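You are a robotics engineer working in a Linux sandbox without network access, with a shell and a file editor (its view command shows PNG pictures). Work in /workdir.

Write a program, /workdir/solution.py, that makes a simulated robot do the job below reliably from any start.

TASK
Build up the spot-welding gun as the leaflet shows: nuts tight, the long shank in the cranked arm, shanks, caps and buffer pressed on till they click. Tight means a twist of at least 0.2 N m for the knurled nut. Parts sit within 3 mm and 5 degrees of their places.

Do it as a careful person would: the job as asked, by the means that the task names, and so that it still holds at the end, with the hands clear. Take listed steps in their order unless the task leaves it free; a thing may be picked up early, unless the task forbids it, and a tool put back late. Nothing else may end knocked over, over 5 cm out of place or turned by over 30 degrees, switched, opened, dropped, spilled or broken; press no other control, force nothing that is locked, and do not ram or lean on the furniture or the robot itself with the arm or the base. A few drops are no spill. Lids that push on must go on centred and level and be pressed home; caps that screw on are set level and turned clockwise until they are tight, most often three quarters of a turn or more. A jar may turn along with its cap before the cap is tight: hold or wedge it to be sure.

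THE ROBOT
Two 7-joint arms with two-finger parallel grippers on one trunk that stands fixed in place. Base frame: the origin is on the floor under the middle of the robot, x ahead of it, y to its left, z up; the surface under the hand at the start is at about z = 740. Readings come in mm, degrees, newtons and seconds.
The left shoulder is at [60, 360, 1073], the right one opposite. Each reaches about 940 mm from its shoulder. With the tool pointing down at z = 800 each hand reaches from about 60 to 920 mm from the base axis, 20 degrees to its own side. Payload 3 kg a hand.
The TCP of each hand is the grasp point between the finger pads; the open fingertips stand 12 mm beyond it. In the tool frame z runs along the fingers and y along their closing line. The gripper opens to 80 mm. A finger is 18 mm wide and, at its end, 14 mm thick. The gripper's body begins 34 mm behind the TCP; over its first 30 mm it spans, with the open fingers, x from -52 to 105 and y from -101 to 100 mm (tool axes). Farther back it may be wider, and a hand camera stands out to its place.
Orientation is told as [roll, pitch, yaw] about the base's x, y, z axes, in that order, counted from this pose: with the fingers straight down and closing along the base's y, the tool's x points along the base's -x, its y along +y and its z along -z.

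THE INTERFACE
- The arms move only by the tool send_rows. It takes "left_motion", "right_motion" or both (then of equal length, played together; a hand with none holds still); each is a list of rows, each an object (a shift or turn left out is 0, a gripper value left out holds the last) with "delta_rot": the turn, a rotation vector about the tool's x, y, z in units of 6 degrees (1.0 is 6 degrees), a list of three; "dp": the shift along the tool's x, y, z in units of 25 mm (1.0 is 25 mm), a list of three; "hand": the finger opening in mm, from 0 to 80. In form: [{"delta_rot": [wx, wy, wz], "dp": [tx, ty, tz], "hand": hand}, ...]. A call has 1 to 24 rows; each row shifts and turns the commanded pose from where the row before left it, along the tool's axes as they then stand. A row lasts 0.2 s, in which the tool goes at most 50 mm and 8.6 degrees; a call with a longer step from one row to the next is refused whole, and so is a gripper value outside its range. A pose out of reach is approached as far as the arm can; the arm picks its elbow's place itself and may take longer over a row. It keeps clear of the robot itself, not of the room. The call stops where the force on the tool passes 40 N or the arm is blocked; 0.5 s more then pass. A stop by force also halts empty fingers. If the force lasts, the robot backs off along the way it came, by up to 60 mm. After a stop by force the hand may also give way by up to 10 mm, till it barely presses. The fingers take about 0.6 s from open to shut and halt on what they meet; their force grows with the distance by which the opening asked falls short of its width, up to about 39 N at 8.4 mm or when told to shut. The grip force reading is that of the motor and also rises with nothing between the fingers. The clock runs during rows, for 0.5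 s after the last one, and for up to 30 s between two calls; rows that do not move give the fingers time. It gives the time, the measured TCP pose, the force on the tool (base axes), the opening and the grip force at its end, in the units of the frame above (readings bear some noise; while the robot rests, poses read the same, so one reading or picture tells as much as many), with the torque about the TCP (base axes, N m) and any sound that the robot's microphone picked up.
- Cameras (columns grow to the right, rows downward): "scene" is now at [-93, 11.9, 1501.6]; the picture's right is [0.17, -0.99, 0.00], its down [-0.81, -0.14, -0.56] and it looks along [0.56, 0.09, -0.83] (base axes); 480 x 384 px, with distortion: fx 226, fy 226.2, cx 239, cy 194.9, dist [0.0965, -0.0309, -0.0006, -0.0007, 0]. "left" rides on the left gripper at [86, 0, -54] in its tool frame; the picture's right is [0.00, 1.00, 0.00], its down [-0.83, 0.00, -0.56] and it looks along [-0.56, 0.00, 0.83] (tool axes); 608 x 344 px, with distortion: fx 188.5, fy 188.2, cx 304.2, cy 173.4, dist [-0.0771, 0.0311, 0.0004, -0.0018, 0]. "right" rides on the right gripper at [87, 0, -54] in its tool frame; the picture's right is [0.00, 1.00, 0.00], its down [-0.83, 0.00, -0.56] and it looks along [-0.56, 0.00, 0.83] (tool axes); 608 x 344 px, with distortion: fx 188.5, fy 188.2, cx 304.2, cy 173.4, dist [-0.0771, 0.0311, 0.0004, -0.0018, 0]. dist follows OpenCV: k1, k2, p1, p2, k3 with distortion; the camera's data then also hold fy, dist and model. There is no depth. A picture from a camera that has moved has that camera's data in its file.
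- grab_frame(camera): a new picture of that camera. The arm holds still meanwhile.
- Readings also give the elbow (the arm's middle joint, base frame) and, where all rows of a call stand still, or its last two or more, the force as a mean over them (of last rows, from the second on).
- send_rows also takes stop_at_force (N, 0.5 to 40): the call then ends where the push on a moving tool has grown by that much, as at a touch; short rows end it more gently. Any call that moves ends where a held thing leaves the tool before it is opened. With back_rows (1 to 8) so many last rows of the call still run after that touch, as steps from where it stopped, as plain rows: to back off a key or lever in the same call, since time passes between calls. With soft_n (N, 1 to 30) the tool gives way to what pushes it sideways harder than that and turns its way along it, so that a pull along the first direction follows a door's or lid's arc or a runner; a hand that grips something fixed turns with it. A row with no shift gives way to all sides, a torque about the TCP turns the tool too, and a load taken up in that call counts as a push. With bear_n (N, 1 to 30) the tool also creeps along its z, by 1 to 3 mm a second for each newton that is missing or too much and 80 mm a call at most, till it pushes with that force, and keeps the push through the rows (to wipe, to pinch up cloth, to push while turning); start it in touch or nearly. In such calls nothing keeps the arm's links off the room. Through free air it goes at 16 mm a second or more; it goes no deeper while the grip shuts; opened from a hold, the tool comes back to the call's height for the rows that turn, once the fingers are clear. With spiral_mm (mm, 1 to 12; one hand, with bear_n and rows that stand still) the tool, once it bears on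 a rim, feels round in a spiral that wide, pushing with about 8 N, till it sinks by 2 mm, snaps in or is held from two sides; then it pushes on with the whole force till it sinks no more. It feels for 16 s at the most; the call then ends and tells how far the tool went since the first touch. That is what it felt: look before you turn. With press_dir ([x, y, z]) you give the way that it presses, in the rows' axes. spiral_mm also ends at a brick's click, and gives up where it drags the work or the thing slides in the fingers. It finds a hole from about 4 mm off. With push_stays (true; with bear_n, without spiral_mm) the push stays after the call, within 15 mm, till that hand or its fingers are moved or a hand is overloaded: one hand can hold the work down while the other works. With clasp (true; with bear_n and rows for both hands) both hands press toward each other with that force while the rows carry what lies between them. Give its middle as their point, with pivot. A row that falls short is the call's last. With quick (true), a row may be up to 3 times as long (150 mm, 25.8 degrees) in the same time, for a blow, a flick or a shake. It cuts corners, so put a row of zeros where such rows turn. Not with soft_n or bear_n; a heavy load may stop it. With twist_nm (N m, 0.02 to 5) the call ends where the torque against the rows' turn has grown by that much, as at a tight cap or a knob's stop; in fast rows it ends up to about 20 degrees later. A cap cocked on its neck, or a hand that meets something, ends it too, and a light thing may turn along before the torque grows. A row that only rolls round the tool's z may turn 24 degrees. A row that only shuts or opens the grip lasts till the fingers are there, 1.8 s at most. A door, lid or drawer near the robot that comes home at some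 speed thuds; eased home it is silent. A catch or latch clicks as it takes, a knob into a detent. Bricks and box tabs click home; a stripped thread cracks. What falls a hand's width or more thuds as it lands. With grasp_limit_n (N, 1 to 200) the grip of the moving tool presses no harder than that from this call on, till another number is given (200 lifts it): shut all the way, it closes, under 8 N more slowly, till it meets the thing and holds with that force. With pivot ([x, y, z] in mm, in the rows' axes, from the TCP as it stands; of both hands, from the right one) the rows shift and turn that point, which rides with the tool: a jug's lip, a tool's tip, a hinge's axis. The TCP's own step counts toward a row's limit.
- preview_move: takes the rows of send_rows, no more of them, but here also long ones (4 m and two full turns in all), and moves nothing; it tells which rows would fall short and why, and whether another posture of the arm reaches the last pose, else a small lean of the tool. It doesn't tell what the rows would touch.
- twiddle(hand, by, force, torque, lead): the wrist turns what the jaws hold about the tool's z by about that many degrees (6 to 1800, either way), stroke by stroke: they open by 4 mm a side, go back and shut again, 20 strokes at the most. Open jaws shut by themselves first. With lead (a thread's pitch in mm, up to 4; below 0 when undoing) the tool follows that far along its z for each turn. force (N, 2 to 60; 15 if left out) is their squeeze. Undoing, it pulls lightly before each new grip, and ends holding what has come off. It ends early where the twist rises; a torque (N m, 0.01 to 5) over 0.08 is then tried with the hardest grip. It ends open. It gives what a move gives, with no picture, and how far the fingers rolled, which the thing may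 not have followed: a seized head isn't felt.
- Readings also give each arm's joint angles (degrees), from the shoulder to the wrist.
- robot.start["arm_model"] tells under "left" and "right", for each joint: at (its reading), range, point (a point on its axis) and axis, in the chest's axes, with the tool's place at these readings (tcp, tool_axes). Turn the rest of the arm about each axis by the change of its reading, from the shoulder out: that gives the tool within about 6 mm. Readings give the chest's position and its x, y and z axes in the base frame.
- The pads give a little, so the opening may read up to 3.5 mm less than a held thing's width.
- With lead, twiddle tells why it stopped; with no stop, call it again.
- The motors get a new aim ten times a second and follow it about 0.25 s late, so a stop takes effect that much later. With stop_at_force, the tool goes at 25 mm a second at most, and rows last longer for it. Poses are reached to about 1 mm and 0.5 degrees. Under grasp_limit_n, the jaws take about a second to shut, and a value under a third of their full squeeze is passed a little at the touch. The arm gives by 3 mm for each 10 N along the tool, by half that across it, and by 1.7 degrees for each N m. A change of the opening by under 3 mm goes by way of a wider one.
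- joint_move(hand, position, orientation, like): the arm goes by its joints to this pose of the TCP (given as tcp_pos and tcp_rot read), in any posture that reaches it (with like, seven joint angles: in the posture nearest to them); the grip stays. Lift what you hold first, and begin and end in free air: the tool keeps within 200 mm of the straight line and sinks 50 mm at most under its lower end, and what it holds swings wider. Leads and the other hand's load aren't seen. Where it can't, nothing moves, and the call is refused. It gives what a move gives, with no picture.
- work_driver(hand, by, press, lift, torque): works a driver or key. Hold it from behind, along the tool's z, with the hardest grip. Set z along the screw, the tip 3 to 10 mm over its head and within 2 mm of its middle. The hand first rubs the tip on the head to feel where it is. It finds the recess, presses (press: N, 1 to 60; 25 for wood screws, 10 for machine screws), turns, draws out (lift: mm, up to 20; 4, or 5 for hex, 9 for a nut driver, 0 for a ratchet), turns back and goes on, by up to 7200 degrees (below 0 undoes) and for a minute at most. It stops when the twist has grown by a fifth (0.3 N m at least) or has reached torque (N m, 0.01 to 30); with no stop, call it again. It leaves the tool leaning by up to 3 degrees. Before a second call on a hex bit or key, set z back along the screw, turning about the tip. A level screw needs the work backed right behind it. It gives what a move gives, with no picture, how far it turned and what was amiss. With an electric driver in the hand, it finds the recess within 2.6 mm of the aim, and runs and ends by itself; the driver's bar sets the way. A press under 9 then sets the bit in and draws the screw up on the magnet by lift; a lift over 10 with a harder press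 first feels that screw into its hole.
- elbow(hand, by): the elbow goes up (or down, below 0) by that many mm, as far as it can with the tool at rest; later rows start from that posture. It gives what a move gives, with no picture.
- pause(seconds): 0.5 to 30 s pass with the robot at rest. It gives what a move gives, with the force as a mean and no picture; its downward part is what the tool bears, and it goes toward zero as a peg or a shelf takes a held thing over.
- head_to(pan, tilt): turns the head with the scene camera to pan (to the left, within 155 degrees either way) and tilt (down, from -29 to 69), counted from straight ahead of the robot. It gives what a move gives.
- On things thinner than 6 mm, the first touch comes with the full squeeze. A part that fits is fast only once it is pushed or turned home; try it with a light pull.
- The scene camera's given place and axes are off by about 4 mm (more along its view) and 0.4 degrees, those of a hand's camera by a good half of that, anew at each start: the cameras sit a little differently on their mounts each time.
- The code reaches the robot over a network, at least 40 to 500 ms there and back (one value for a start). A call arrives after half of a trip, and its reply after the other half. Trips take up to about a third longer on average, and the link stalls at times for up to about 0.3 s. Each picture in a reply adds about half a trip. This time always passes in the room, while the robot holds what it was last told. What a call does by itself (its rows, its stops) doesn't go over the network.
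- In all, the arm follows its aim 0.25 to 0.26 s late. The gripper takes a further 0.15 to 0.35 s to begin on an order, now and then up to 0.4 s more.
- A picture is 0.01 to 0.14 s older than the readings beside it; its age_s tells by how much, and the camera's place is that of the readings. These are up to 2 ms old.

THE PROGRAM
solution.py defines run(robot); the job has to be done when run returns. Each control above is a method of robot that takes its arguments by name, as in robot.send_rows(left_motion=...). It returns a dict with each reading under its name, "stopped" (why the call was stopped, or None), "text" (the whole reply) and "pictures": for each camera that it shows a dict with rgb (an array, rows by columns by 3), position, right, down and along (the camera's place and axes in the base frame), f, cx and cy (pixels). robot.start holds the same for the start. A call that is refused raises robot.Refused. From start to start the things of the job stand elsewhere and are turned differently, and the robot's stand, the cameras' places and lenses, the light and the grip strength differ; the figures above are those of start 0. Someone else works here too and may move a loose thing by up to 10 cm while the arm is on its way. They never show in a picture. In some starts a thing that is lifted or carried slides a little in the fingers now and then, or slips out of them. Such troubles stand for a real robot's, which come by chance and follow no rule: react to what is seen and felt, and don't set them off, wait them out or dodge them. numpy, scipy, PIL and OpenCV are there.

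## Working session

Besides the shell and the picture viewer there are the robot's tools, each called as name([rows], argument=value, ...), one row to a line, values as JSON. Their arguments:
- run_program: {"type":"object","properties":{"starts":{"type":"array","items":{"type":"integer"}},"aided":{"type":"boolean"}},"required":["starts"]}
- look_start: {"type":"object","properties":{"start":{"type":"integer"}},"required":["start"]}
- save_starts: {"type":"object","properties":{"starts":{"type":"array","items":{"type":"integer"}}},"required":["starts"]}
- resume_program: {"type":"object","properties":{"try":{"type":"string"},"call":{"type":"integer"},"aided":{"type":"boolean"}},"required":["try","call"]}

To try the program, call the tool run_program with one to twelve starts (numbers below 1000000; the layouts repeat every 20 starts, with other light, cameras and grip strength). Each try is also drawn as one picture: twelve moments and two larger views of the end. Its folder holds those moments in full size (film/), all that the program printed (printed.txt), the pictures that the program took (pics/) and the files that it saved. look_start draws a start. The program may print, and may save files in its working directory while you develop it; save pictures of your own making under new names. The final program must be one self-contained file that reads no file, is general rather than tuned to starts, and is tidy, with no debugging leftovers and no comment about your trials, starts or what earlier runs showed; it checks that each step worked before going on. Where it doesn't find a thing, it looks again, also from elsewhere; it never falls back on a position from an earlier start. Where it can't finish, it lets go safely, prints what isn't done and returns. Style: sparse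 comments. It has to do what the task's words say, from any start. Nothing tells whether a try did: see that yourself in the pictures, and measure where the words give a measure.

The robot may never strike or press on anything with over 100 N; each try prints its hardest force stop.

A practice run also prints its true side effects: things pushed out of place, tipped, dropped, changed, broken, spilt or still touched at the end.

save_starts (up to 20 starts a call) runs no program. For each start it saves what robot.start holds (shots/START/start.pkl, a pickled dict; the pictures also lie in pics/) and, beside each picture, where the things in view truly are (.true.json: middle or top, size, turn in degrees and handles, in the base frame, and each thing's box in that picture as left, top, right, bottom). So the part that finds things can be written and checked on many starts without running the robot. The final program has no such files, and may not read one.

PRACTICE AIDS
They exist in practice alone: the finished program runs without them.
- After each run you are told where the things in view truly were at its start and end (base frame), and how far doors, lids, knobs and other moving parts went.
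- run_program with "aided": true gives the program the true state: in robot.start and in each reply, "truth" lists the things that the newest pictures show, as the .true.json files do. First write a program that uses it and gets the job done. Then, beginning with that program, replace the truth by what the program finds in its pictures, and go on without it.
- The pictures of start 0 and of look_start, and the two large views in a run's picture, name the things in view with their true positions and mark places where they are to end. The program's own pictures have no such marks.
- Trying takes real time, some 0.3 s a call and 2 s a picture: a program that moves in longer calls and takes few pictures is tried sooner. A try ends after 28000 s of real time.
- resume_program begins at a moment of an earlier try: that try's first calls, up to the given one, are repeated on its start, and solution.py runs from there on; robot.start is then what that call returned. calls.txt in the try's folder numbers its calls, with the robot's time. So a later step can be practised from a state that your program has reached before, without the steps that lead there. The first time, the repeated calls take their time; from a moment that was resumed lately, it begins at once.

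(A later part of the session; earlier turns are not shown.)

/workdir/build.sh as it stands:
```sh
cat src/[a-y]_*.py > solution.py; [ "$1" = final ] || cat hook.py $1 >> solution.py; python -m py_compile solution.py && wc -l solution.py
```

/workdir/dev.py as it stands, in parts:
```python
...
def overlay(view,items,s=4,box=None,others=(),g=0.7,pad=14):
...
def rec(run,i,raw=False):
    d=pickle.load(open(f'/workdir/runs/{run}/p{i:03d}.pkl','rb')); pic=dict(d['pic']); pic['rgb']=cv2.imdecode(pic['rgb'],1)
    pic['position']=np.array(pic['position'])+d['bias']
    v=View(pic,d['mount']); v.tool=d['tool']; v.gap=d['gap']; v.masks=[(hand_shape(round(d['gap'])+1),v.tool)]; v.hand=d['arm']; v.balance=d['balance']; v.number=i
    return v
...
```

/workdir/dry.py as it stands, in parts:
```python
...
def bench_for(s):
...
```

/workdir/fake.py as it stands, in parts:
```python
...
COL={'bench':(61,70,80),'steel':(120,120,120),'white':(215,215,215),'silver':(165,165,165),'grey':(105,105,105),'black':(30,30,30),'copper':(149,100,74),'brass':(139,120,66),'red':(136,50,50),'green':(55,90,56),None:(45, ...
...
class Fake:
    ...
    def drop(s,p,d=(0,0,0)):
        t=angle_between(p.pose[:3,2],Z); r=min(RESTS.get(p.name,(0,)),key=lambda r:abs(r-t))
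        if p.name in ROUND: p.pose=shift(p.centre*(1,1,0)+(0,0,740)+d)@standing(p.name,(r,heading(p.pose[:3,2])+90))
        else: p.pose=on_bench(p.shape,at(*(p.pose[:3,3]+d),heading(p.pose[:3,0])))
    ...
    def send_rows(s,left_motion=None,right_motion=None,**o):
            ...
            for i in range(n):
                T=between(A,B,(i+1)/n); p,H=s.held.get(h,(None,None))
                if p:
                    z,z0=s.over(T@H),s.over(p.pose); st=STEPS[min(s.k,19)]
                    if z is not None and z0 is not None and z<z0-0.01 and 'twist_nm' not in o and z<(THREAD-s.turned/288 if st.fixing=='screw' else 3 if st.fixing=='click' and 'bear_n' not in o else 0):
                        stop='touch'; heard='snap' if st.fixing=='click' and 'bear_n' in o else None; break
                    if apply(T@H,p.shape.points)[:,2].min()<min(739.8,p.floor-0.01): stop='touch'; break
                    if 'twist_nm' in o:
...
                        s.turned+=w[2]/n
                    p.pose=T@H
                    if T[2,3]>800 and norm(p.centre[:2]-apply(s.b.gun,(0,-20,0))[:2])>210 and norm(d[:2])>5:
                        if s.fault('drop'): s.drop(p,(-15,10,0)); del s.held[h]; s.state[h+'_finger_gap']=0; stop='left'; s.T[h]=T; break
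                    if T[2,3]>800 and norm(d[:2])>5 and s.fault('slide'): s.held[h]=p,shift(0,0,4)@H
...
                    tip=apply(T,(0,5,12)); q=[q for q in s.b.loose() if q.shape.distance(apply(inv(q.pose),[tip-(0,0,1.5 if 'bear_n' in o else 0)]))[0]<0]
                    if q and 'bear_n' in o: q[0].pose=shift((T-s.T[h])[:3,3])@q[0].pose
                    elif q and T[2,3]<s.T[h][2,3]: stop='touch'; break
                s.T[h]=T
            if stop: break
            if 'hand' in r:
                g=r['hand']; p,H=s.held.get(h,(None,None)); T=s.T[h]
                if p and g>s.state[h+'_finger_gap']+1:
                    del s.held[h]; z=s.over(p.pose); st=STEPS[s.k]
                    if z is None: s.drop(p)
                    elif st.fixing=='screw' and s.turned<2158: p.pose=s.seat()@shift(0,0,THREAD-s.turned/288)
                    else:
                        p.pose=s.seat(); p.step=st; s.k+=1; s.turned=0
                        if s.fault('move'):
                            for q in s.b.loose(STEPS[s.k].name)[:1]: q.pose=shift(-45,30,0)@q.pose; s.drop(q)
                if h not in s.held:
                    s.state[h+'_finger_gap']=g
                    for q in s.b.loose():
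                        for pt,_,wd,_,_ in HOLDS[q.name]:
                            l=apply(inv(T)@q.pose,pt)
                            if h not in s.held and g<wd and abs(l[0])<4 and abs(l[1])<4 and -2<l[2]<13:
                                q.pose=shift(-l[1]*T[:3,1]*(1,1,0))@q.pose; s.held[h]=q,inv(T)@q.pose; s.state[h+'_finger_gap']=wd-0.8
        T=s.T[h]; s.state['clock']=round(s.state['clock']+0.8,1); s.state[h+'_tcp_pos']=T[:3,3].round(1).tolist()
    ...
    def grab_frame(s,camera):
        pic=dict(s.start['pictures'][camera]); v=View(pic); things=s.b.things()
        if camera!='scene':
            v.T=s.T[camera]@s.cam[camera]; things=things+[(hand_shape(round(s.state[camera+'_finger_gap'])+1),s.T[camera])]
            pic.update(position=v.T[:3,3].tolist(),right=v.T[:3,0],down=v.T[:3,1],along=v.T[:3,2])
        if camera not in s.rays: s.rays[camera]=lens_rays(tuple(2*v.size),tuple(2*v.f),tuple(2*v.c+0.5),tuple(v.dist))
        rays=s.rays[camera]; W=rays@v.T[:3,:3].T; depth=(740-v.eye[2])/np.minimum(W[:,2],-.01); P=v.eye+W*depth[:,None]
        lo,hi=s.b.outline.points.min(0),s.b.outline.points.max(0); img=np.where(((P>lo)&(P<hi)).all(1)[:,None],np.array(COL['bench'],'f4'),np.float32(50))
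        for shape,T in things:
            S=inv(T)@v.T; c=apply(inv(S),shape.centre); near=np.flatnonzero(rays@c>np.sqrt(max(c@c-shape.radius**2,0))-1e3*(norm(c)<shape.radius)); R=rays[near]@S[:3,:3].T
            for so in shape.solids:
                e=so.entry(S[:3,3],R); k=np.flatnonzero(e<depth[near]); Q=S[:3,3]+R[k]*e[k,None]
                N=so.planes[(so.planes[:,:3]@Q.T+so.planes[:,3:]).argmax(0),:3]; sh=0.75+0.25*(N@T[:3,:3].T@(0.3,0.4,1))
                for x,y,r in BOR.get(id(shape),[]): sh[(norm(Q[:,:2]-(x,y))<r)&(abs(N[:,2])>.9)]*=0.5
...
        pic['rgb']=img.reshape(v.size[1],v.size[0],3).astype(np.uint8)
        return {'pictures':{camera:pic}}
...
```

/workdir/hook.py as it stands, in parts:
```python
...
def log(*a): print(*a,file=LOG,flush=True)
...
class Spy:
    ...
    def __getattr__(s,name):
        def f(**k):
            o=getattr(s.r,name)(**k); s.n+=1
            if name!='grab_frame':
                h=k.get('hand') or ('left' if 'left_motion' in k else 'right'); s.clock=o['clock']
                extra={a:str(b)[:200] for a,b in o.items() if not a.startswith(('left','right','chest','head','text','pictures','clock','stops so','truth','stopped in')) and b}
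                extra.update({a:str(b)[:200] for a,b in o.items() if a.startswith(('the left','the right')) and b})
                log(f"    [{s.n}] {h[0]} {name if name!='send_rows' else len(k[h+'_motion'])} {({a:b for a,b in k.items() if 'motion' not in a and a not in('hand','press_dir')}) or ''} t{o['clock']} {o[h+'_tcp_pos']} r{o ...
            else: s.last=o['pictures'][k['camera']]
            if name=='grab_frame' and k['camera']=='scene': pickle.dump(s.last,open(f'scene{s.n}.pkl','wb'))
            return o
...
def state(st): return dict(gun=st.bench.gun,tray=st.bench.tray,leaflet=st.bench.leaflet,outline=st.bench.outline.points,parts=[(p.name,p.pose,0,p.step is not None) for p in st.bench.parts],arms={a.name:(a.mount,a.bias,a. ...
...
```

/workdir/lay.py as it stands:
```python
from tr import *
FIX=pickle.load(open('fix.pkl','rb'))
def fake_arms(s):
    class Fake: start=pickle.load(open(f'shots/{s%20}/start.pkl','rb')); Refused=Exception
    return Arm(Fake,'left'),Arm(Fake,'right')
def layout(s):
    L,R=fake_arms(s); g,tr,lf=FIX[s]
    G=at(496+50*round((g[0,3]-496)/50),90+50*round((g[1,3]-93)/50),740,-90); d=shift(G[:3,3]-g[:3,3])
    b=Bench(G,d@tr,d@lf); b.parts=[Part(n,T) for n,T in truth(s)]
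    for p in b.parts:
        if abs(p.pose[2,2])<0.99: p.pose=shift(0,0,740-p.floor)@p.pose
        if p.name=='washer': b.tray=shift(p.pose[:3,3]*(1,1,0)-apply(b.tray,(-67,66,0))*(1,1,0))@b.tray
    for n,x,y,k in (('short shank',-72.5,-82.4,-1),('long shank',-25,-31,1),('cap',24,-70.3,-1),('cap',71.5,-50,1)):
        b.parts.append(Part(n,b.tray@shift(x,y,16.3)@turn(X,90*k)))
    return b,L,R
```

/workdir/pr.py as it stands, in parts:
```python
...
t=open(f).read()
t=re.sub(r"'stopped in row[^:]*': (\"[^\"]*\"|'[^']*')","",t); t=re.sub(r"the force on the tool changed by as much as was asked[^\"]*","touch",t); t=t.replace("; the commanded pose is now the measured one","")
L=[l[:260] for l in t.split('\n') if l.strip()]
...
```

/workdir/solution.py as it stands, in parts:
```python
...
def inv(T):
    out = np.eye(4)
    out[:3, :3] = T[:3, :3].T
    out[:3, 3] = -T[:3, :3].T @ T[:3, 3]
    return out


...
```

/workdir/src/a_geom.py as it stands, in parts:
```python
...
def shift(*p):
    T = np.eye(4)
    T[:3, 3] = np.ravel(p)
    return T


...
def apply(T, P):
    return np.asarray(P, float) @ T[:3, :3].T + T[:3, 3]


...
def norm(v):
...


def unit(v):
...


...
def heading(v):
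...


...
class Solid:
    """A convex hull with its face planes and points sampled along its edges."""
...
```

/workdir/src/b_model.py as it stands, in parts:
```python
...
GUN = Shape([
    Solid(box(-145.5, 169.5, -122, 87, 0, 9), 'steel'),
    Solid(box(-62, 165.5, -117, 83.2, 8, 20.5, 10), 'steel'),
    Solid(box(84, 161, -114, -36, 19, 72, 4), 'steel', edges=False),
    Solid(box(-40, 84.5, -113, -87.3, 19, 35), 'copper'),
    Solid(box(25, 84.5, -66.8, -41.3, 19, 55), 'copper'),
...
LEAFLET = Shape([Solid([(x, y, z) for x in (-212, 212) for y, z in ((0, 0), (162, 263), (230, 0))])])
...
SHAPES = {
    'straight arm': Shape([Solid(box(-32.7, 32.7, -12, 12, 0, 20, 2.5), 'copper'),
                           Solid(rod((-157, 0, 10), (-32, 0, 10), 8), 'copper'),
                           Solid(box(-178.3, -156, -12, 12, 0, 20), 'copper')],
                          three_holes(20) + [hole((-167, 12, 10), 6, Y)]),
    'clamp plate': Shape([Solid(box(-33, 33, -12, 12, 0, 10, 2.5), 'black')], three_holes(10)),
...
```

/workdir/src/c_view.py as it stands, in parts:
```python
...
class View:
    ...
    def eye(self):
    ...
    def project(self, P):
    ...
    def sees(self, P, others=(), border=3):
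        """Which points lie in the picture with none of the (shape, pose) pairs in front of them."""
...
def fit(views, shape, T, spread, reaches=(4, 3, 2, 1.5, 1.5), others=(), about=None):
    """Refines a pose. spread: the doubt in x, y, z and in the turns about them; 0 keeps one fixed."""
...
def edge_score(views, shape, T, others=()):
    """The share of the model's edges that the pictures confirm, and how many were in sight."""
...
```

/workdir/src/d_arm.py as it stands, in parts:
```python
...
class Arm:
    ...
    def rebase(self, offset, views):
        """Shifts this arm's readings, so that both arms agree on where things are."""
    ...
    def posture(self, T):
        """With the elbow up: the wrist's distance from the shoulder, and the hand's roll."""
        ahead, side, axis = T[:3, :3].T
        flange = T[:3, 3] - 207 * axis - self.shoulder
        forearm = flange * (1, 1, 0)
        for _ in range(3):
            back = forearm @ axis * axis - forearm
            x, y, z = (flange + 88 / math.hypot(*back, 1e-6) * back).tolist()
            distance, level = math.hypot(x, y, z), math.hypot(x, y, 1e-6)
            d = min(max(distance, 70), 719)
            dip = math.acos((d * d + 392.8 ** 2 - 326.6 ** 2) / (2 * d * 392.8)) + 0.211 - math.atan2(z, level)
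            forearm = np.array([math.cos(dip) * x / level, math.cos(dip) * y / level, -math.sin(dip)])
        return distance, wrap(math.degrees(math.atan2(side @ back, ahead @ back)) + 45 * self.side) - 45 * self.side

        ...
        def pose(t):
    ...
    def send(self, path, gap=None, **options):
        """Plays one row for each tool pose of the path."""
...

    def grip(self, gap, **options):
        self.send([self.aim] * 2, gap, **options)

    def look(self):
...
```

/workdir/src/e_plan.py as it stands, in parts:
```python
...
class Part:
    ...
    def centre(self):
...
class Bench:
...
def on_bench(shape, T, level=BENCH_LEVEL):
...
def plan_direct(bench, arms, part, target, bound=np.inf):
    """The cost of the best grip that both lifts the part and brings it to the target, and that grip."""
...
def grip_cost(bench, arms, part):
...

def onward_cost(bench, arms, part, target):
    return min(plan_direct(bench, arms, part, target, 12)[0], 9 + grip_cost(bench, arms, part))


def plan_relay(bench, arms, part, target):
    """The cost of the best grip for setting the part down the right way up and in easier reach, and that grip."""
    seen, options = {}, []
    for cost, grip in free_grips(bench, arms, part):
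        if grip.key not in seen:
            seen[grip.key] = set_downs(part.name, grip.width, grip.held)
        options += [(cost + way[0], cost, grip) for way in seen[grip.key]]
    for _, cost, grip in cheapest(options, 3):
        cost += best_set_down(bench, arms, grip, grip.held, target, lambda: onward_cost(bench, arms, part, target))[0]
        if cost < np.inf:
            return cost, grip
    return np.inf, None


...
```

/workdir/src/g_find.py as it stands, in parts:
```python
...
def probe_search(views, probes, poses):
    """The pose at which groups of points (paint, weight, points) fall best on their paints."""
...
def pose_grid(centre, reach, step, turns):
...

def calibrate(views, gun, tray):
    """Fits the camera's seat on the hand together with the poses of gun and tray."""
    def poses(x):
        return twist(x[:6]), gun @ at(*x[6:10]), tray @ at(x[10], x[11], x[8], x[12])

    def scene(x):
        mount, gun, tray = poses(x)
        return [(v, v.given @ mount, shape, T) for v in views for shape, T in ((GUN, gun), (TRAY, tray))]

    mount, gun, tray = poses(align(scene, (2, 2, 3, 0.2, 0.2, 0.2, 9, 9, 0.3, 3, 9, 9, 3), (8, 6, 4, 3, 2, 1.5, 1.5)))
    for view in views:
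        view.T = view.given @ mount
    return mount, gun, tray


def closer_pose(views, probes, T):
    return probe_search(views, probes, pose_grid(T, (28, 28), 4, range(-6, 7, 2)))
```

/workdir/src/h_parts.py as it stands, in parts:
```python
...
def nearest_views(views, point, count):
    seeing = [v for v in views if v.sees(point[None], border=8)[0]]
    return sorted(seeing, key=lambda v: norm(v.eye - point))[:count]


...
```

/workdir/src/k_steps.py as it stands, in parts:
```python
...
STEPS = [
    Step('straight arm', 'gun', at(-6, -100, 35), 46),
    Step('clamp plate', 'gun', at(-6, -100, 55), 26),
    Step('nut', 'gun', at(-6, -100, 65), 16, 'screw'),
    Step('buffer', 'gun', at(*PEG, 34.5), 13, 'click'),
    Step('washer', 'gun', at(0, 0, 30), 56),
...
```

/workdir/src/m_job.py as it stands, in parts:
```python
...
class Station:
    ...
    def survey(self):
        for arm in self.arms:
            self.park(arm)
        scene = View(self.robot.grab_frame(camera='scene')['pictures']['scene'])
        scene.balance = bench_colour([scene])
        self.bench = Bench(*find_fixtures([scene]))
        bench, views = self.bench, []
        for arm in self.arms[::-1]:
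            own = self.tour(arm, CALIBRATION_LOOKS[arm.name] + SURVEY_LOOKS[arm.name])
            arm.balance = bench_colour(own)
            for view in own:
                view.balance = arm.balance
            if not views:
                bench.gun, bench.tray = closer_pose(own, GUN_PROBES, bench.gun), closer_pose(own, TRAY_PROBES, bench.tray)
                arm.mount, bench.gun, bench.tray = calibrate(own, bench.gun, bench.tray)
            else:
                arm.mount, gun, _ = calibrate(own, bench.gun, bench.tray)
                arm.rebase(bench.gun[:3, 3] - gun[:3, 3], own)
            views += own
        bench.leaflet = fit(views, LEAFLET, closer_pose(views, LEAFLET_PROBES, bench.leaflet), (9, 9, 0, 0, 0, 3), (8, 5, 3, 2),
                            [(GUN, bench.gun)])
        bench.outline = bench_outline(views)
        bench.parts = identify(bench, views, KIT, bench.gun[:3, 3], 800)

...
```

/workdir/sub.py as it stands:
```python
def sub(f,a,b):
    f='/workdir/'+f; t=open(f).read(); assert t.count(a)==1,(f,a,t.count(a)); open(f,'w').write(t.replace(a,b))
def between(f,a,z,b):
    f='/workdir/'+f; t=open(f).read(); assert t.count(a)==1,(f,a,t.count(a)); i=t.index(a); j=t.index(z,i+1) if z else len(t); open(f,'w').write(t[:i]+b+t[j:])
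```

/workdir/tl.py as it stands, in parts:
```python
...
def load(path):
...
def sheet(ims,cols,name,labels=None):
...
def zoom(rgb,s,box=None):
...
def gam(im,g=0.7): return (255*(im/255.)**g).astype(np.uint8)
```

```bash
cd /workdir; cat > lg.py <<'E'
"python lg.py RUNPREFIX [a] : trouble lines only;  python lg.py RUN STEP [v] : one step in full"
import sys,glob,re
fs=sorted(glob.glob(f'/workdir/runs/{sys.argv[1]}*/log.txt'))
for f in fs:
    L=open(f).read().split('\n'); step=None; shown=None; a=sys.argv[2:]
    if a and a[0][0].isdigit():
        ks=[int(x) for x in a[0].split(',')]
        for l in L:
            if l.startswith('STEP'): step=int(l.split()[1])
            if step in ks and (len(a)>1 or not l.startswith('    [')):
                l=re.sub(r"the force on the tool changed by as much as was asked[^\"]*","touch",l).replace("; the commanded pose is now the measured one","")
                print(re.sub(r"'stopped': .stopped in ","",l)[:330])
        continue
    print('==',f.split('/')[-2])
    tb=False
    for l in L:
        if l.startswith('STEP'): step=l
        tb=(tb or l.startswith('Traceback')) and not l.startswith('END')
        if tb: continue
        if l.startswith((' !','SURVEY','END')) or (l.startswith(' choose') and ' fit ' not in l) or (a and not l.startswith(('    [','STEP'))):
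            if step!=shown and not l.startswith('END'): print(step); shown=step
            print(l[:230])
    if any(l.startswith('Traceback') for l in L): print('\n'.join([l for l in L if l.strip()][-8:-1]))
    if not any(l.startswith('END') for l in L): print('... at',step)
E
sh build.sh; export OMP_NUM_THREADS=1; (timeout 570 python fake.py 0 drop=1 move=4 slide=5 & timeout 570 python fake.py 2; wait); python lg.py f
```

```text
1987 solution.py
FAULT drop
FAULT move
Stopped: the hands cannot get at the washer. Not fitted: washer, sleeve, cranked arm, large bush, small bush, pin, side plate, nut, nut, shunt, nut, nut, short shank, long shank, cap, cap.
fitted 4
Stopped: the buffer would not go on. Not fitted: buffer, washer, sleeve, cranked arm, large bush, small bush, pin, side plate, nut, nut, shunt, nut, nut, short shank, long shank, cap, cap.
fitted 3
== f0
SURVEY gun [495.5 90.6 739.6] missing [] cpu 52
STEP 1 clamp plate t100.6 pic24
 !travel failed right [395.5 96.4 857.3] [351.4 302.0 840.1] left
 !bring failed gap 0
 !search clamp plate [351.4 302.0 775.0]
 !review 3 last p29 forgot [] found ['clamp plate [336.4 311.7 744.6] t0'] missing []
STEP 4 washer t293.8 pic42
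 !search washer [597.8 -162.0 757.3]
 !review 3 last p46 forgot [] found ['washer [553.0 -131.9 742.2] t0'] missing []
 !take failed
 choose inf None None 1s
END calls 192 pics 46 sim 311.4 real 85 cpu 86 MB 370
== f2
SURVEY gun [546.2 43.6 739.7] missing ['large bush', 'pin'] cpu 51
STEP 3 buffer t242.0 pic33
 choose 13.0 relay R0/0 y-15 buffer [649.8 -197.3 749.7] t0 16s
 !set_down
 !search buffer [350.0 -100.0 749.7]
 !review 3 last p38 forgot [] found ['buffer [349.6 -100.2 749.6] t0'] missing ['large bush', 'pin']
 choose 13.0 relay R0/0 y45 buffer [349.6 -100.2 749.6] t0 16s
 !set_down
 !search buffer [350.0 -100.0 749.6]
 !review 3 last p43 forgot [] found ['buffer [350.0 -100.0 749.6] t0'] missing ['large bush', 'pin']
 choose 13.0 relay R0/0 y45 buffer [350.0 -100.0 749.6] t0 16s
 !set_down
 !search buffer [350.0 -100.0 749.6]
 !review 3 last p48 forgot [] found ['buffer [350.1 -100.0 749.6] t0'] missing ['large bush', 'pin']
 choose 13.0 relay R0/0 y45 buffer [350.1 -100.0 749.6] t0 16s
 !set_down
 !search buffer [350.0 -100.0 749.6]
 !review 3 last p53 forgot [] found ['buffer [350.1 -100.0 749.6] t0'] missing ['large bush', 'pin']
 choose 13.0 relay R0/0 y45 buffer [350.1 -100.0 749.6] t0 16s
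 !set_down
 !search buffer [350.0 -100.0 749.6]
 !review 3 last p58 forgot [] found ['buffer [350.1 -100.0 749.6] t0'] missing ['large bush', 'pin']
 choose 13.0 relay R0/0 y45 buffer [350.1 -100.0 749.6] t0 16s
 !set_down
 !search buffer [350.0 -100.0 749.6]
 !review 3 last p63 forgot [] found ['buffer [350.1 -100.0 749.6] t0'] missing ['large bush', 'pin']
 choose 13.0 relay R0/0 y45 buffer [350.1 -100.0 749.6] t0 16s
 !set_down
 !search buffer [350.0 -100.0 749.6]
 !review 3 last p68 forgot [] found ['buffer [350.2 -100.0 749.6] t0'] missing ['large bush', 'pin']
 choose 13.0 relay R0/0 y45 buffer [350.2 -100.0 749.6] t0 17s
 !set_down
 !search buffer [350.0 -100.0 749.6]
 !review 3 last p73 forgot [] found ['buffer [350.2 -99.9 749.6] t0'] missing ['large bush', 'pin']
 choose 13.0 relay R0/0 y45 buffer [350.2 -99.9 749.6] t0 16s
 !set_down
 !search buffer [350.0 -100.0 749.6]
 !review 3 last p78 forgot [] found ['buffer [350.2 -99.9 749.6] t0'] missing ['large bush', 'pin']
 choose 13.0 relay R0/0 y45 buffer [350.2 -99.9 749.6] t0 16s
 !set_down
 !search buffer [350.0 -100.0 749.6]
 !review 3 last p83 forgot [] found ['buffer [350.2 -99.9 749.6] t0'] missing ['large bush', 'pin']
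END calls 331 pics 83 sim 516.8 real 387 cpu 386 MB 320
```

```bash
cd /workdir; cat >> dev.py <<'E'
def restore(run,i):
    "the bench as the program knew it at picture i (0: after the survey)"
    d=pickle.load(open(f'/workdir/runs/{run}/survey.pkl','rb')) if not i else pickle.load(open(f'/workdir/runs/{run}/p{i:03d}.pkl','rb'))['bench']
    b=Bench(d['gun'],d['tray'],d['leaflet']); b.outline=Solid(d['outline'],edges=False); b.parts=[]; b.load=d.get('load')
    for n,T,_,f in d['parts']:
        p=Part(n,T); b.parts.append(p)
        if f: p.step=min((s for s in STEPS if s.name==n),key=lambda s:norm((b.gun@({'gun':np.eye(4),'straight arm':STEPS[0].seat,'cranked arm':STEPS[6].seat}[s.host])@s.seat-T)[:3,3]))
    return b
def shots(run,ids,s=3,cols=4,box=None,name='v/a.png',g=0.7,size=(160,140),plain=False):
    "crops with the poses that the program fitted"
    I=pickle.load(open(f'/workdir/runs/{run}/items.pkl','rb')); ims=[]
    for i in ids:
        v=rec(run,i); it=I.get(i,[])[-2:]
        if it: v.T=it[-1][2]
        c=v.project(apply(it[-1][1],SHAPES[it[-1][0]].centre)) if it else v.size/2
        lo=np.clip(c-np.array(size)/2,0,v.size-size).astype(int); bx=np.array(box) if box else np.r_[lo,lo+size]
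        ims.append(overlay(v,[(SHAPES[n],T) for n,T,_ in it],s,bx,g=g) if it and not plain else gam(zoom(np.clip(v.img,0,255).astype(np.uint8),s,list(bx)),g))
    sheet(ims,cols,name,[str(i) for i in ids])
E
cat > t.py <<'E'
from dry import *
b=restore('f2',40); b0,arms=bench_for(2)
print((inv(b.gun)@b.leaflet)[:3,3],heading((inv(b.gun)@b.leaflet)[:3,0]),(inv(b0.gun)@b0.leaflet)[:3,3])
print([(p.name,p.centre.round(),p.pose[2,2].round(2)) for p in b0.parts if p.name in('pin','large bush')])
for s in range(12):
    b0,_=bench_for(s); l=inv(b0.gun)@b0.leaflet; print(s,l[:3,3],round(heading(l[:3,0])))
E
OMP_NUM_THREADS=1 python t.py
```

```text
[75.34 96.42  0.34] 26.162691381701446 [ 51.58 176.65   0.08]
[('pin', array([661., -78., 759.]), np.float64(1.0)), ('large bush', array([686., 144., 752.]), np.float64(-1.0))]
0 [-60.49 138.36   0.09] -1
1 [-15.45 163.63  -0.19] 0
2 [ 51.58 176.65   0.08] 6
3 [ 16.58 133.55  -0.08] -12
4 [-114.1   126.71    0.06] -2
5 [-57.05 135.73  -0.03] 13
6 [ 11.97 165.85   0.32] -4
7 [ 63.74 168.98   0.27] 1
8 [ 11.2  175.99   0.  ] 9
9 [-139.15  142.08    0.53] 6
10 [-71.22 184.71  -0.29] -11
11 [101.94 160.83   0.42] 8
```

```bash
cd /workdir; python - <<'E'
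from sub import *
sub('fake.py',"                depth[near[k]]=e[k]; img[near[k]]=sh[:,None]*COL[so.paint]","                depth[near[k]]=e[k]; img[near[k]]=sh[:,None]*COL['white' if shape is LEAFLET else so.paint]")
sub('fake.py',"q.pose=shift(-45,30,0)@q.pose; s.drop(q)","q.pose=shift(-75,-30,0)@q.pose; q.pose=on_bench(q.shape,q.pose,748) if q.floor>742 else q.pose")
between('src/e_plan.py','def onward_cost','def plan_relay','''def onward_cost(bench, arms, part, target):
    """What it takes to go on from where the part lies; one on its side may have to be stood up first."""
    cost = plan_direct(bench, arms, part, target, 20)[0]
    return min(cost, 14 + grip_cost(bench, arms, part)) if part.lying else cost


''')
E
sh build.sh; export OMP_NUM_THREADS=1; (timeout 570 python fake.py 0 move=4 slide=5 & timeout 570 python fake.py 2; wait); python lg.py f | cut -c1-200 | head -70
```

```text
1989 solution.py
Stopped: the straight arm is nowhere to be seen. Not fitted: straight arm, clamp plate, nut, buffer, washer, sleeve, cranked arm, large bush, small bush, pin, side plate, nut, nut, shunt, nut, nut, short shank, long shank, cap, cap.
fitted 0
Stopped: the nut would not go on. Not fitted: nut, short shank, long shank, cap, cap.
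fitted 16
== f0
SURVEY gun [495.4 90.6 739.6] missing [] cpu 52
STEP 0 straight arm t70.8 pic20
 !seen [24, 25, 26] h34.7 q0.21
 !search straight arm [395.5 169.4 775.0]
 !review 3 last p30 forgot [] found [] missing ['straight arm']
 !review 8 last p35 forgot [] found [] missing ['straight arm']
 !review 26 last p53 forgot [] found ['straight arm [391.8 172.3 757.8] t0'] missing []
 !take failed
 !search straight arm [391.8 172.3 757.8]
 !review 3 last p57 forgot [] found [] missing ['straight arm']
 !review 8 last p62 forgot [] found [] missing ['straight arm']
 !review 26 last p80 forgot [] found [] missing ['straight arm']
 !review 44 last p98 forgot [] found [] missing ['straight arm']
 !take failed
 !search straight arm [536.1 -233.2 739.6]
 !review 3 last p101 forgot [] found [] missing ['straight arm']
 !review 8 last p106 forgot [] found [] missing ['straight arm']
 !review 26 last p124 forgot [] found [] missing ['straight arm']
 !review 44 last p142 forgot [] found [] missing ['straight arm']
END calls 321 pics 142 sim 492.4 real 227 cpu 225 MB 430
== f2
SURVEY gun [546.2 43.6 739.7] missing [] cpu 50
STEP 5 sleeve t289.6 pic41
 !search sleeve [355.8 -401.0 754.8]
 !review 3 last p45 forgot [] found ['sleeve [356.1 -396.6 754.8] t0'] missing []
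 !take failed
STEP 7 large bush t390.6 pic53
 choose 43.3 relay L38/0 y-180 large bush [686.4 148.8 752.2] t180 8s
 !set_down
 !search large bush [375.0 250.0 757.6]
 !review 3 last p58 forgot [] found ['large bush [375.0 250.6 751.6] t73'] missing []
 choose 9.2 relay R-9/-10 y-266 large bush [375.0 250.6 751.6] t73 7s
 !set_down
 !search large bush [350.0 -100.0 752.6]
 !review 3 last p63 forgot [] found ['large bush [349.9 -100.0 751.7] t0'] missing []
STEP 8 small bush t493.6 pic67
 !search small bush [646.3 -293.6 747.0]
 !review 3 last p71 forgot [] found ['small bush [646.4 -289.2 746.9] t0'] missing []
 !take failed
STEP 10 side plate t546.2 pic79
 choose 7.4 drag [-52.0 30.0] 4s
 !search side plate [324.3 103.6 745.1]
 !review 3 last p83 forgot [] found ['side plate [324.2 103.7 745.0] t0'] missing []
STEP 15 nut t977.8 pic107
 !tighten failed None 2166 280 75 75 56* 10
 !search nut [578.4 103.2 775.0]
 !review 3 last p115 forgot [] found [] missing ['nut']
 !review 8 last p120 forgot [] found [] missing ['nut']
 !review 26 last p138 forgot [] found ['nut [578.3 103.2 806.2] t0'] missing []
 !search nut [578.2 103.0 775.0]
 !review 3 last p142 forgot [] found ['nut [578.2 103.1 806.2] t0'] missing []
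 !take failed
 !search nut [578.4 103.3 775.0]
 !review 3 last p146 forgot [] found [] missing ['nut']
 !review 8 last p151 forgot [] found [] missing ['nut']
 !review 26 last p169 forgot [] found ['nut [578.4 103.2 806.2] t0'] missing []
 !take failed
 !search nut [578.3 103.1 775.0]
 !review 3 last p173 forgot [] found ['nut [578.1 103.1 806.2] t0'] missing []
 !take failed
 !search nut [578.4 103.2 775.0]
 !review 3 last p177 forgot [] found [] missing ['nut']
 !review 8 last p182 forgot [] found [] missing ['nut']
 !review 26 last p200 forgot [] found ['nut [578.3 103.2 806.2] t0'] missing []
 !take failed
 !search nut [578.3 103.2 775.0]
 !review 3 last p204 forgot [] found [] missing ['nut']
 !review 8 last p209 forgot [] found [] missing ['nut']
 !review 26 last p227 forgot [] found ['nut [578.3 103.2 806.2] t0'] missing []
```

```bash
cd /workdir; python lg.py f0 0 | head -9; grep register runs/f2/log.txt | head -12; grep approach runs/f2/log.txt | head -12; python - <<'E'
import pickle,numpy as np
for r in('f0','f2'):
    d=pickle.load(open(f'runs/{r}/survey.pkl','rb')); print({k:(v[0][:3,3].round(1),v[1].round(1)) for k,v in d['arms'].items()}, d['tray'][:3,3], d['gun'][:3,:2])
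E
```

```text
STEP 0 straight arm t70.8 pic20
 choose 0.1 fit R0/0 y-262 straight arm [255.9 214.6 750.5] t0 0s
  approach p21 q0.94 off [0.0 -0.2 -0.0] -0.0
  take p22 q0.93 off [-0.0 0.0 -0.2] 0.0
  take gap 15.2/16.0
  register p23 [-0.0 0.2 0.0] 
  check_hold p23 q0.93 off [-0.0 0.0 -0.0] 0.0
  push calls 1 at [0.0 -0.0 -0.3] drop 0 spirals 0  pitch 0
  seen [24] h34.7 q0.93
  register p23 [-0.3 3.9 0.5] 
  register p27 [-0.1 -0.0 0.1] 
  register p31 [0.2 0.6 -0.3] 
  register p32 [0.1 0.1 -0.1] 
  register p36 [0.2 -0.2 0.0] 
  register p40 [-0.1 0.1 -0.1] 
  register p48 [0.1 0.0 -0.0] 
  register p52 [0.2 0.0 -0.0] 
  register p66 [-0.1 -0.0 0.1] 
  register p74 [0.1 0.1 -0.0] host [-0.2 0.1 35.0] -0.0
  register p78 [0.0 0.0 -0.0] host [-0.2 0.2 35.0] 0.0
  register p86 [-0.0 -0.2 0.1] 
  approach p21 q0.93 off [0.1 -4.5 -0.1] -0.0
  approach p25 q0.93 off [0.1 -0.1 -0.1] 0.0
  approach p29 q0.97 off [0.3 3.9 -0.0] 0.0
  approach p34 q0.85 off [0.1 4.4 -0.0] 0.0
  approach p38 q0.86 off [0.3 4.4 -0.0] 0.0
  approach p42 q0.37 off [-0.6 1.0 -0.0] 0.0
  approach p46 q0.92 off [-0.1 -0.0 -0.0] 0.0
  approach p50 q0.88 off [-0.2 0.0 -0.0] -0.0
  approach p54 q0.86 off [-0.7 0.1 -0.0] 0.0
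  approach p59 q0.92 off [0.1 0.3 -0.0] -0.0
  approach p64 q0.92 off [0.1 0.1 -0.1] 0.0
  approach p68 q0.26 off [1.3 -1.2 0.0] 0.0
{'left': (array([-0. , -0.2,  0.1]), array([0.1, 0.3, 0. ])), 'right': (array([ 0.1, -0.1,  0.1]), array([0., 0., 0.]))} [ 536.06701456 -233.19283066  739.59867291] [[-3.03549017e-04  9.99999954e-01]
 [-9.99999954e-01 -3.03549017e-04]
 [ 0.00000000e+00  0.00000000e+00]]
{'left': (array([-0.1, -0.2,  0.1]), array([0.1, 4.4, 0.1])), 'right': (array([ 0. , -0.2,  0. ]), array([0., 0., 0.]))} [ 510.73326922 -277.89310841  739.66407372] [[-9.62187013e-04  9.99999537e-01]
 [-9.99999537e-01 -9.62187013e-04]
 [ 0.00000000e+00  0.00000000e+00]]
```

```bash
cd /workdir; python lg.py f0 0 v | sed -n 12,30p | cut -c1-150; cat > t.py <<'E'
from dry import *
shots('f0',[22,23,24],2,3,(150,60,458,344))
E
python t.py
```

```text
    [53] pic 22 right
  take p22 q0.93 off [-0.0 0.0 -0.2] 0.0
  take gap 15.2/16.0
    [54] r 4  t89.6 [256.9 206.7 840.0] r[-0.0 -0.0 97.28] F[-0.3 0.7 0.1] M[0.05 0.01 0.0] gap 15.2 gf 0.0 q[5 -27 5 145 2 62 8] {'arm_model': "{'lef
    [55] r 5  t91.4 [395.5 161.6 859.3] r[-0.0 -0.0 89.98] F[-0.3 0.7 0.1] M[0.05 0.01 0.0] gap 15.2 gf 0.0 q[5 -27 5 145 2 62 8] {'arm_model': "{'lef
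    [56] pic 23 right
  register p23 [-0.0 0.2 0.0] 
  check_hold p23 q0.93 off [-0.0 0.0 -0.0] 0.0
    [57] r 1  t92.4 [395.5 161.3 851.3] r[-0.0 -0.0 89.97] F[-0.3 0.7 0.1] M[0.05 0.01 0.0] gap 15.2 gf 0.0 q[5 -27 5 145 2 62 8] {'arm_model': "{'lef
    [58] r 3 {'stop_at_force': 5} t93.8 [395.5 161.3 839.3] r[-0.0 -0.0 89.97] F[-0.3 0.7 0.1] M[0.05 0.01 0.0] gap 15.2 gf 0.0 q[5 -27 5 145 2 62 8] 
    [59] r 8 {'stop_at_force': 5} t96.2 [395.5 161.3 789.5] r[-0.0 -0.0 89.97] F[-0.3 0.7 0.1] M[0.05 0.01 0.0] gap 15.2 gf 0.0 q[5 -27 5 145 2 62 8] 
  push calls 1 at [0.0 -0.0 -0.3] drop 0 spirals 0  pitch 0
    [60] r 2  t97.2 [395.5 161.3 789.5] r[0.0 0.0 89.97] F[-0.3 0.7 0.1] M[0.05 0.01 0.0] gap 15.2 gf 0.0 q[5 -27 5 145 2 62 8] {'stopped': 'touch' 'a
    [61] r 3  t98.6 [395.5 161.3 824.5] r[0.0 0.0 89.97] F[-0.3 0.7 0.1] M[0.05 0.01 0.0] gap 15.2 gf 0.0 q[5 -27 5 145 2 62 8] {'arm_model': "{'left'
    [62] pic 24 right
  seen [24] h34.7 q0.93
    [63] r 1  t99.6 [395.5 161.3 840.0] r[0.0 0.0 89.97] F[-0.3 0.7 0.1] M[0.05 0.01 0.0] gap 15.2 gf 0.0 q[5 -27 5 145 2 62 8] {'arm_model': "{'left'
    [64] r 5  t101.4 [377.9 202.8 851.5] r[0.0 0.0 117.62] F[-0.3 0.7 0.1] M[0.05 0.01 0.0] gap 80.0 gf 0.0 q[5 -27 5 145 2 62 8] {'arm_model': "{'lef
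    [65] pic 25 right
```

View /workdir/v/a.png

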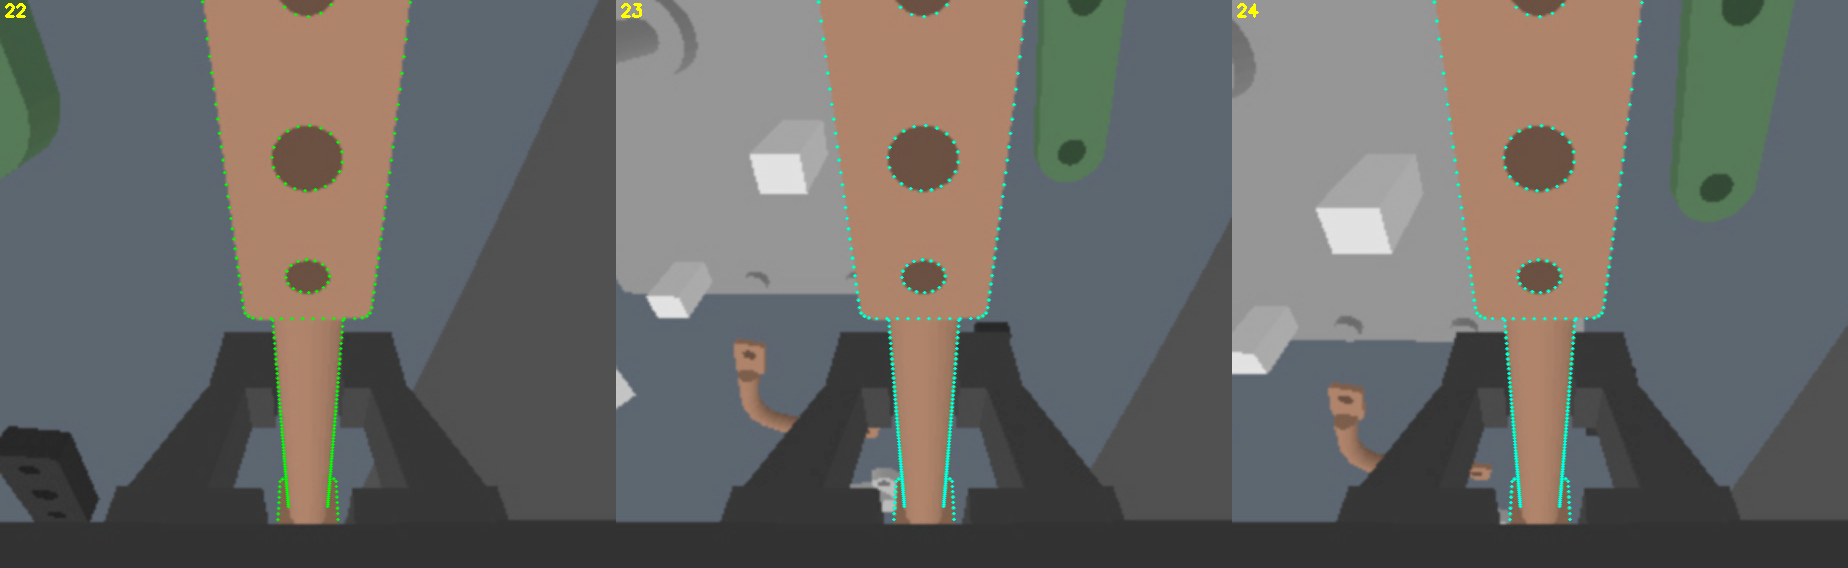

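```bash
cd /workdir; python - <<'E'
from sub import *
sub('fake.py',"                if p:\n                    z,z0","                if p and norm(d)+norm(w)>0.01:\n                    z,z0")
sub('fake.py',"if s.turned>2150+(10 if o['twist_nm']>.2 else 0): stop='twist'; break","if s.turned>2150+(25 if o['twist_nm']>.2 else 0): stop='twist'; s.turned+=1000*(o['twist_nm']>.2); break")
sub('fake.py',"s.turned<2158","s.turned<3000")
sub('fake.py',"elif s.state[h+'_finger_gap']<5:","elif not p and s.state[h+'_finger_gap']<5:")
sub('hook.py',"'truth','stopped in')","'truth','stopped in','arm_model')")
sub('src/h_parts.py',"v.sees(point[None], border=8)[0]]","v.sees((point + 10 * unit(v.eye - point))[None], border=8)[0]]")
sub('src/d_arm.py',"""        self.send([self.aim] * 2, gap, **options)
""","""        for _ in range(3):
            if self.send([self.aim] * 2, gap) or self.gap > gap - 2 > 0:
                break
""")
sub('src/d_arm.py',"def grip(self, gap, **options):","def grip(self, gap):")
sub('src/g_find.py','''def closer_pose(views, probes, T):
    return probe_search(views, probes, pose_grid(T, (28, 28), 4, range(-6, 7, 2)))
''','''def closer_pose(views, probes, T):
    return probe_search(views, probes, pose_grid(T, (28, 28), 4, range(-6, 7, 2)))


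def best_of_neighbours(views, shape, T):
    """Guards against a fit that has caught on edges which run beside the right ones."""
    poses = [fit(views, shape, T @ shift(x, y, 0), (3, 3, 0, 0, 0, 1), (3, 2, 1.5)) for x in (-5, 0, 5) for y in (-5, 0, 5)]
    return max(poses, key=lambda T: edge_score(views, shape, T)[0])
''')
sub('src/m_job.py','''                arm.mount, bench.gun, bench.tray = calibrate(own, bench.gun, bench.tray)
            else:
                arm.mount, gun, _ = calibrate(own, bench.gun, bench.tray)
                arm.rebase(bench.gun[:3, 3] - gun[:3, 3], own)
''','''            _, gun, tray = calibrate(own, bench.gun, bench.tray)
            arm.mount, gun, tray = calibrate(own, best_of_neighbours(own[:4], GUN, gun), tray, (4, 3, 2, 1.5, 1.5))
            if views:
                arm.rebase(bench.gun[:3, 3] - gun[:3, 3], own)
            else:
                bench.gun, bench.tray = gun, tray
''')
sub('src/g_find.py','def calibrate(views, gun, tray):','def calibrate(views, gun, tray, reaches=(8, 6, 4, 3, 2)):')
sub('src/g_find.py','3), (8, 6, 4, 3, 2, 1.5, 1.5)))','3), reaches))')
E
sh build.sh; export OMP_NUM_THREADS=1; (timeout 570 python fake.py 0 move=4 slide=5 & timeout 570 python fake.py 2; wait); python lg.py f | cut -c1-200 | head -50
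```

```text
1999 solution.py
FAULT move
FAULT slide
fitted 20
fitted 20
== f0
SURVEY gun [495.4 90.6 739.4] missing [] cpu 56
STEP 4 washer t260.0 pic37
 !search washer [597.8 -162.0 757.1]
 !review 3 last p41 forgot [] found ['washer [522.9 -191.8 749.7] t0'] missing []
 !take failed
STEP 5 sleeve t296.8 pic45
 !hold True [-0.5 0.0 4.3] [-0.0 -0.3 0.0]
STEP 10 side plate t431.4 pic65
 choose 8.0 drag [-52.0 30.0] 6s
 !search side plate [278.4 141.4 745.0]
 !review 3 last p69 forgot [] found ['side plate [278.4 141.4 744.8] t0'] missing []
END calls 686 pics 115 sim 1116.6 real 174 cpu 174 MB 320
== f2
SURVEY gun [546.2 39.4 739.5] missing [] cpu 54
STEP 7 large bush t354.8 pic49
 choose 43.5 relay L38/0 y-180 large bush [686.0 144.7 752.1] t180 8s
 !set_down
 !search large bush [375.0 250.0 757.6]
 !review 3 last p54 forgot [] found ['large bush [375.0 250.6 751.6] t73'] missing []
 choose 9.4 relay R-9/-10 y-266 large bush [375.0 250.6 751.6] t73 6s
 !set_down
 !search large bush [350.0 -100.0 752.7]
 !review 3 last p59 forgot [] found ['large bush [349.8 -100.2 751.7] t0'] missing []
STEP 10 side plate t497.2 pic71
 choose 7.4 drag [-52.0 30.0] 4s
 !search side plate [324.4 99.5 745.0]
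 !review 3 last p75 forgot [] found ['side plate [324.1 99.6 744.9] t0'] missing []
END calls 719 pics 121 sim 1199.4 real 202 cpu 202 MB 369
```

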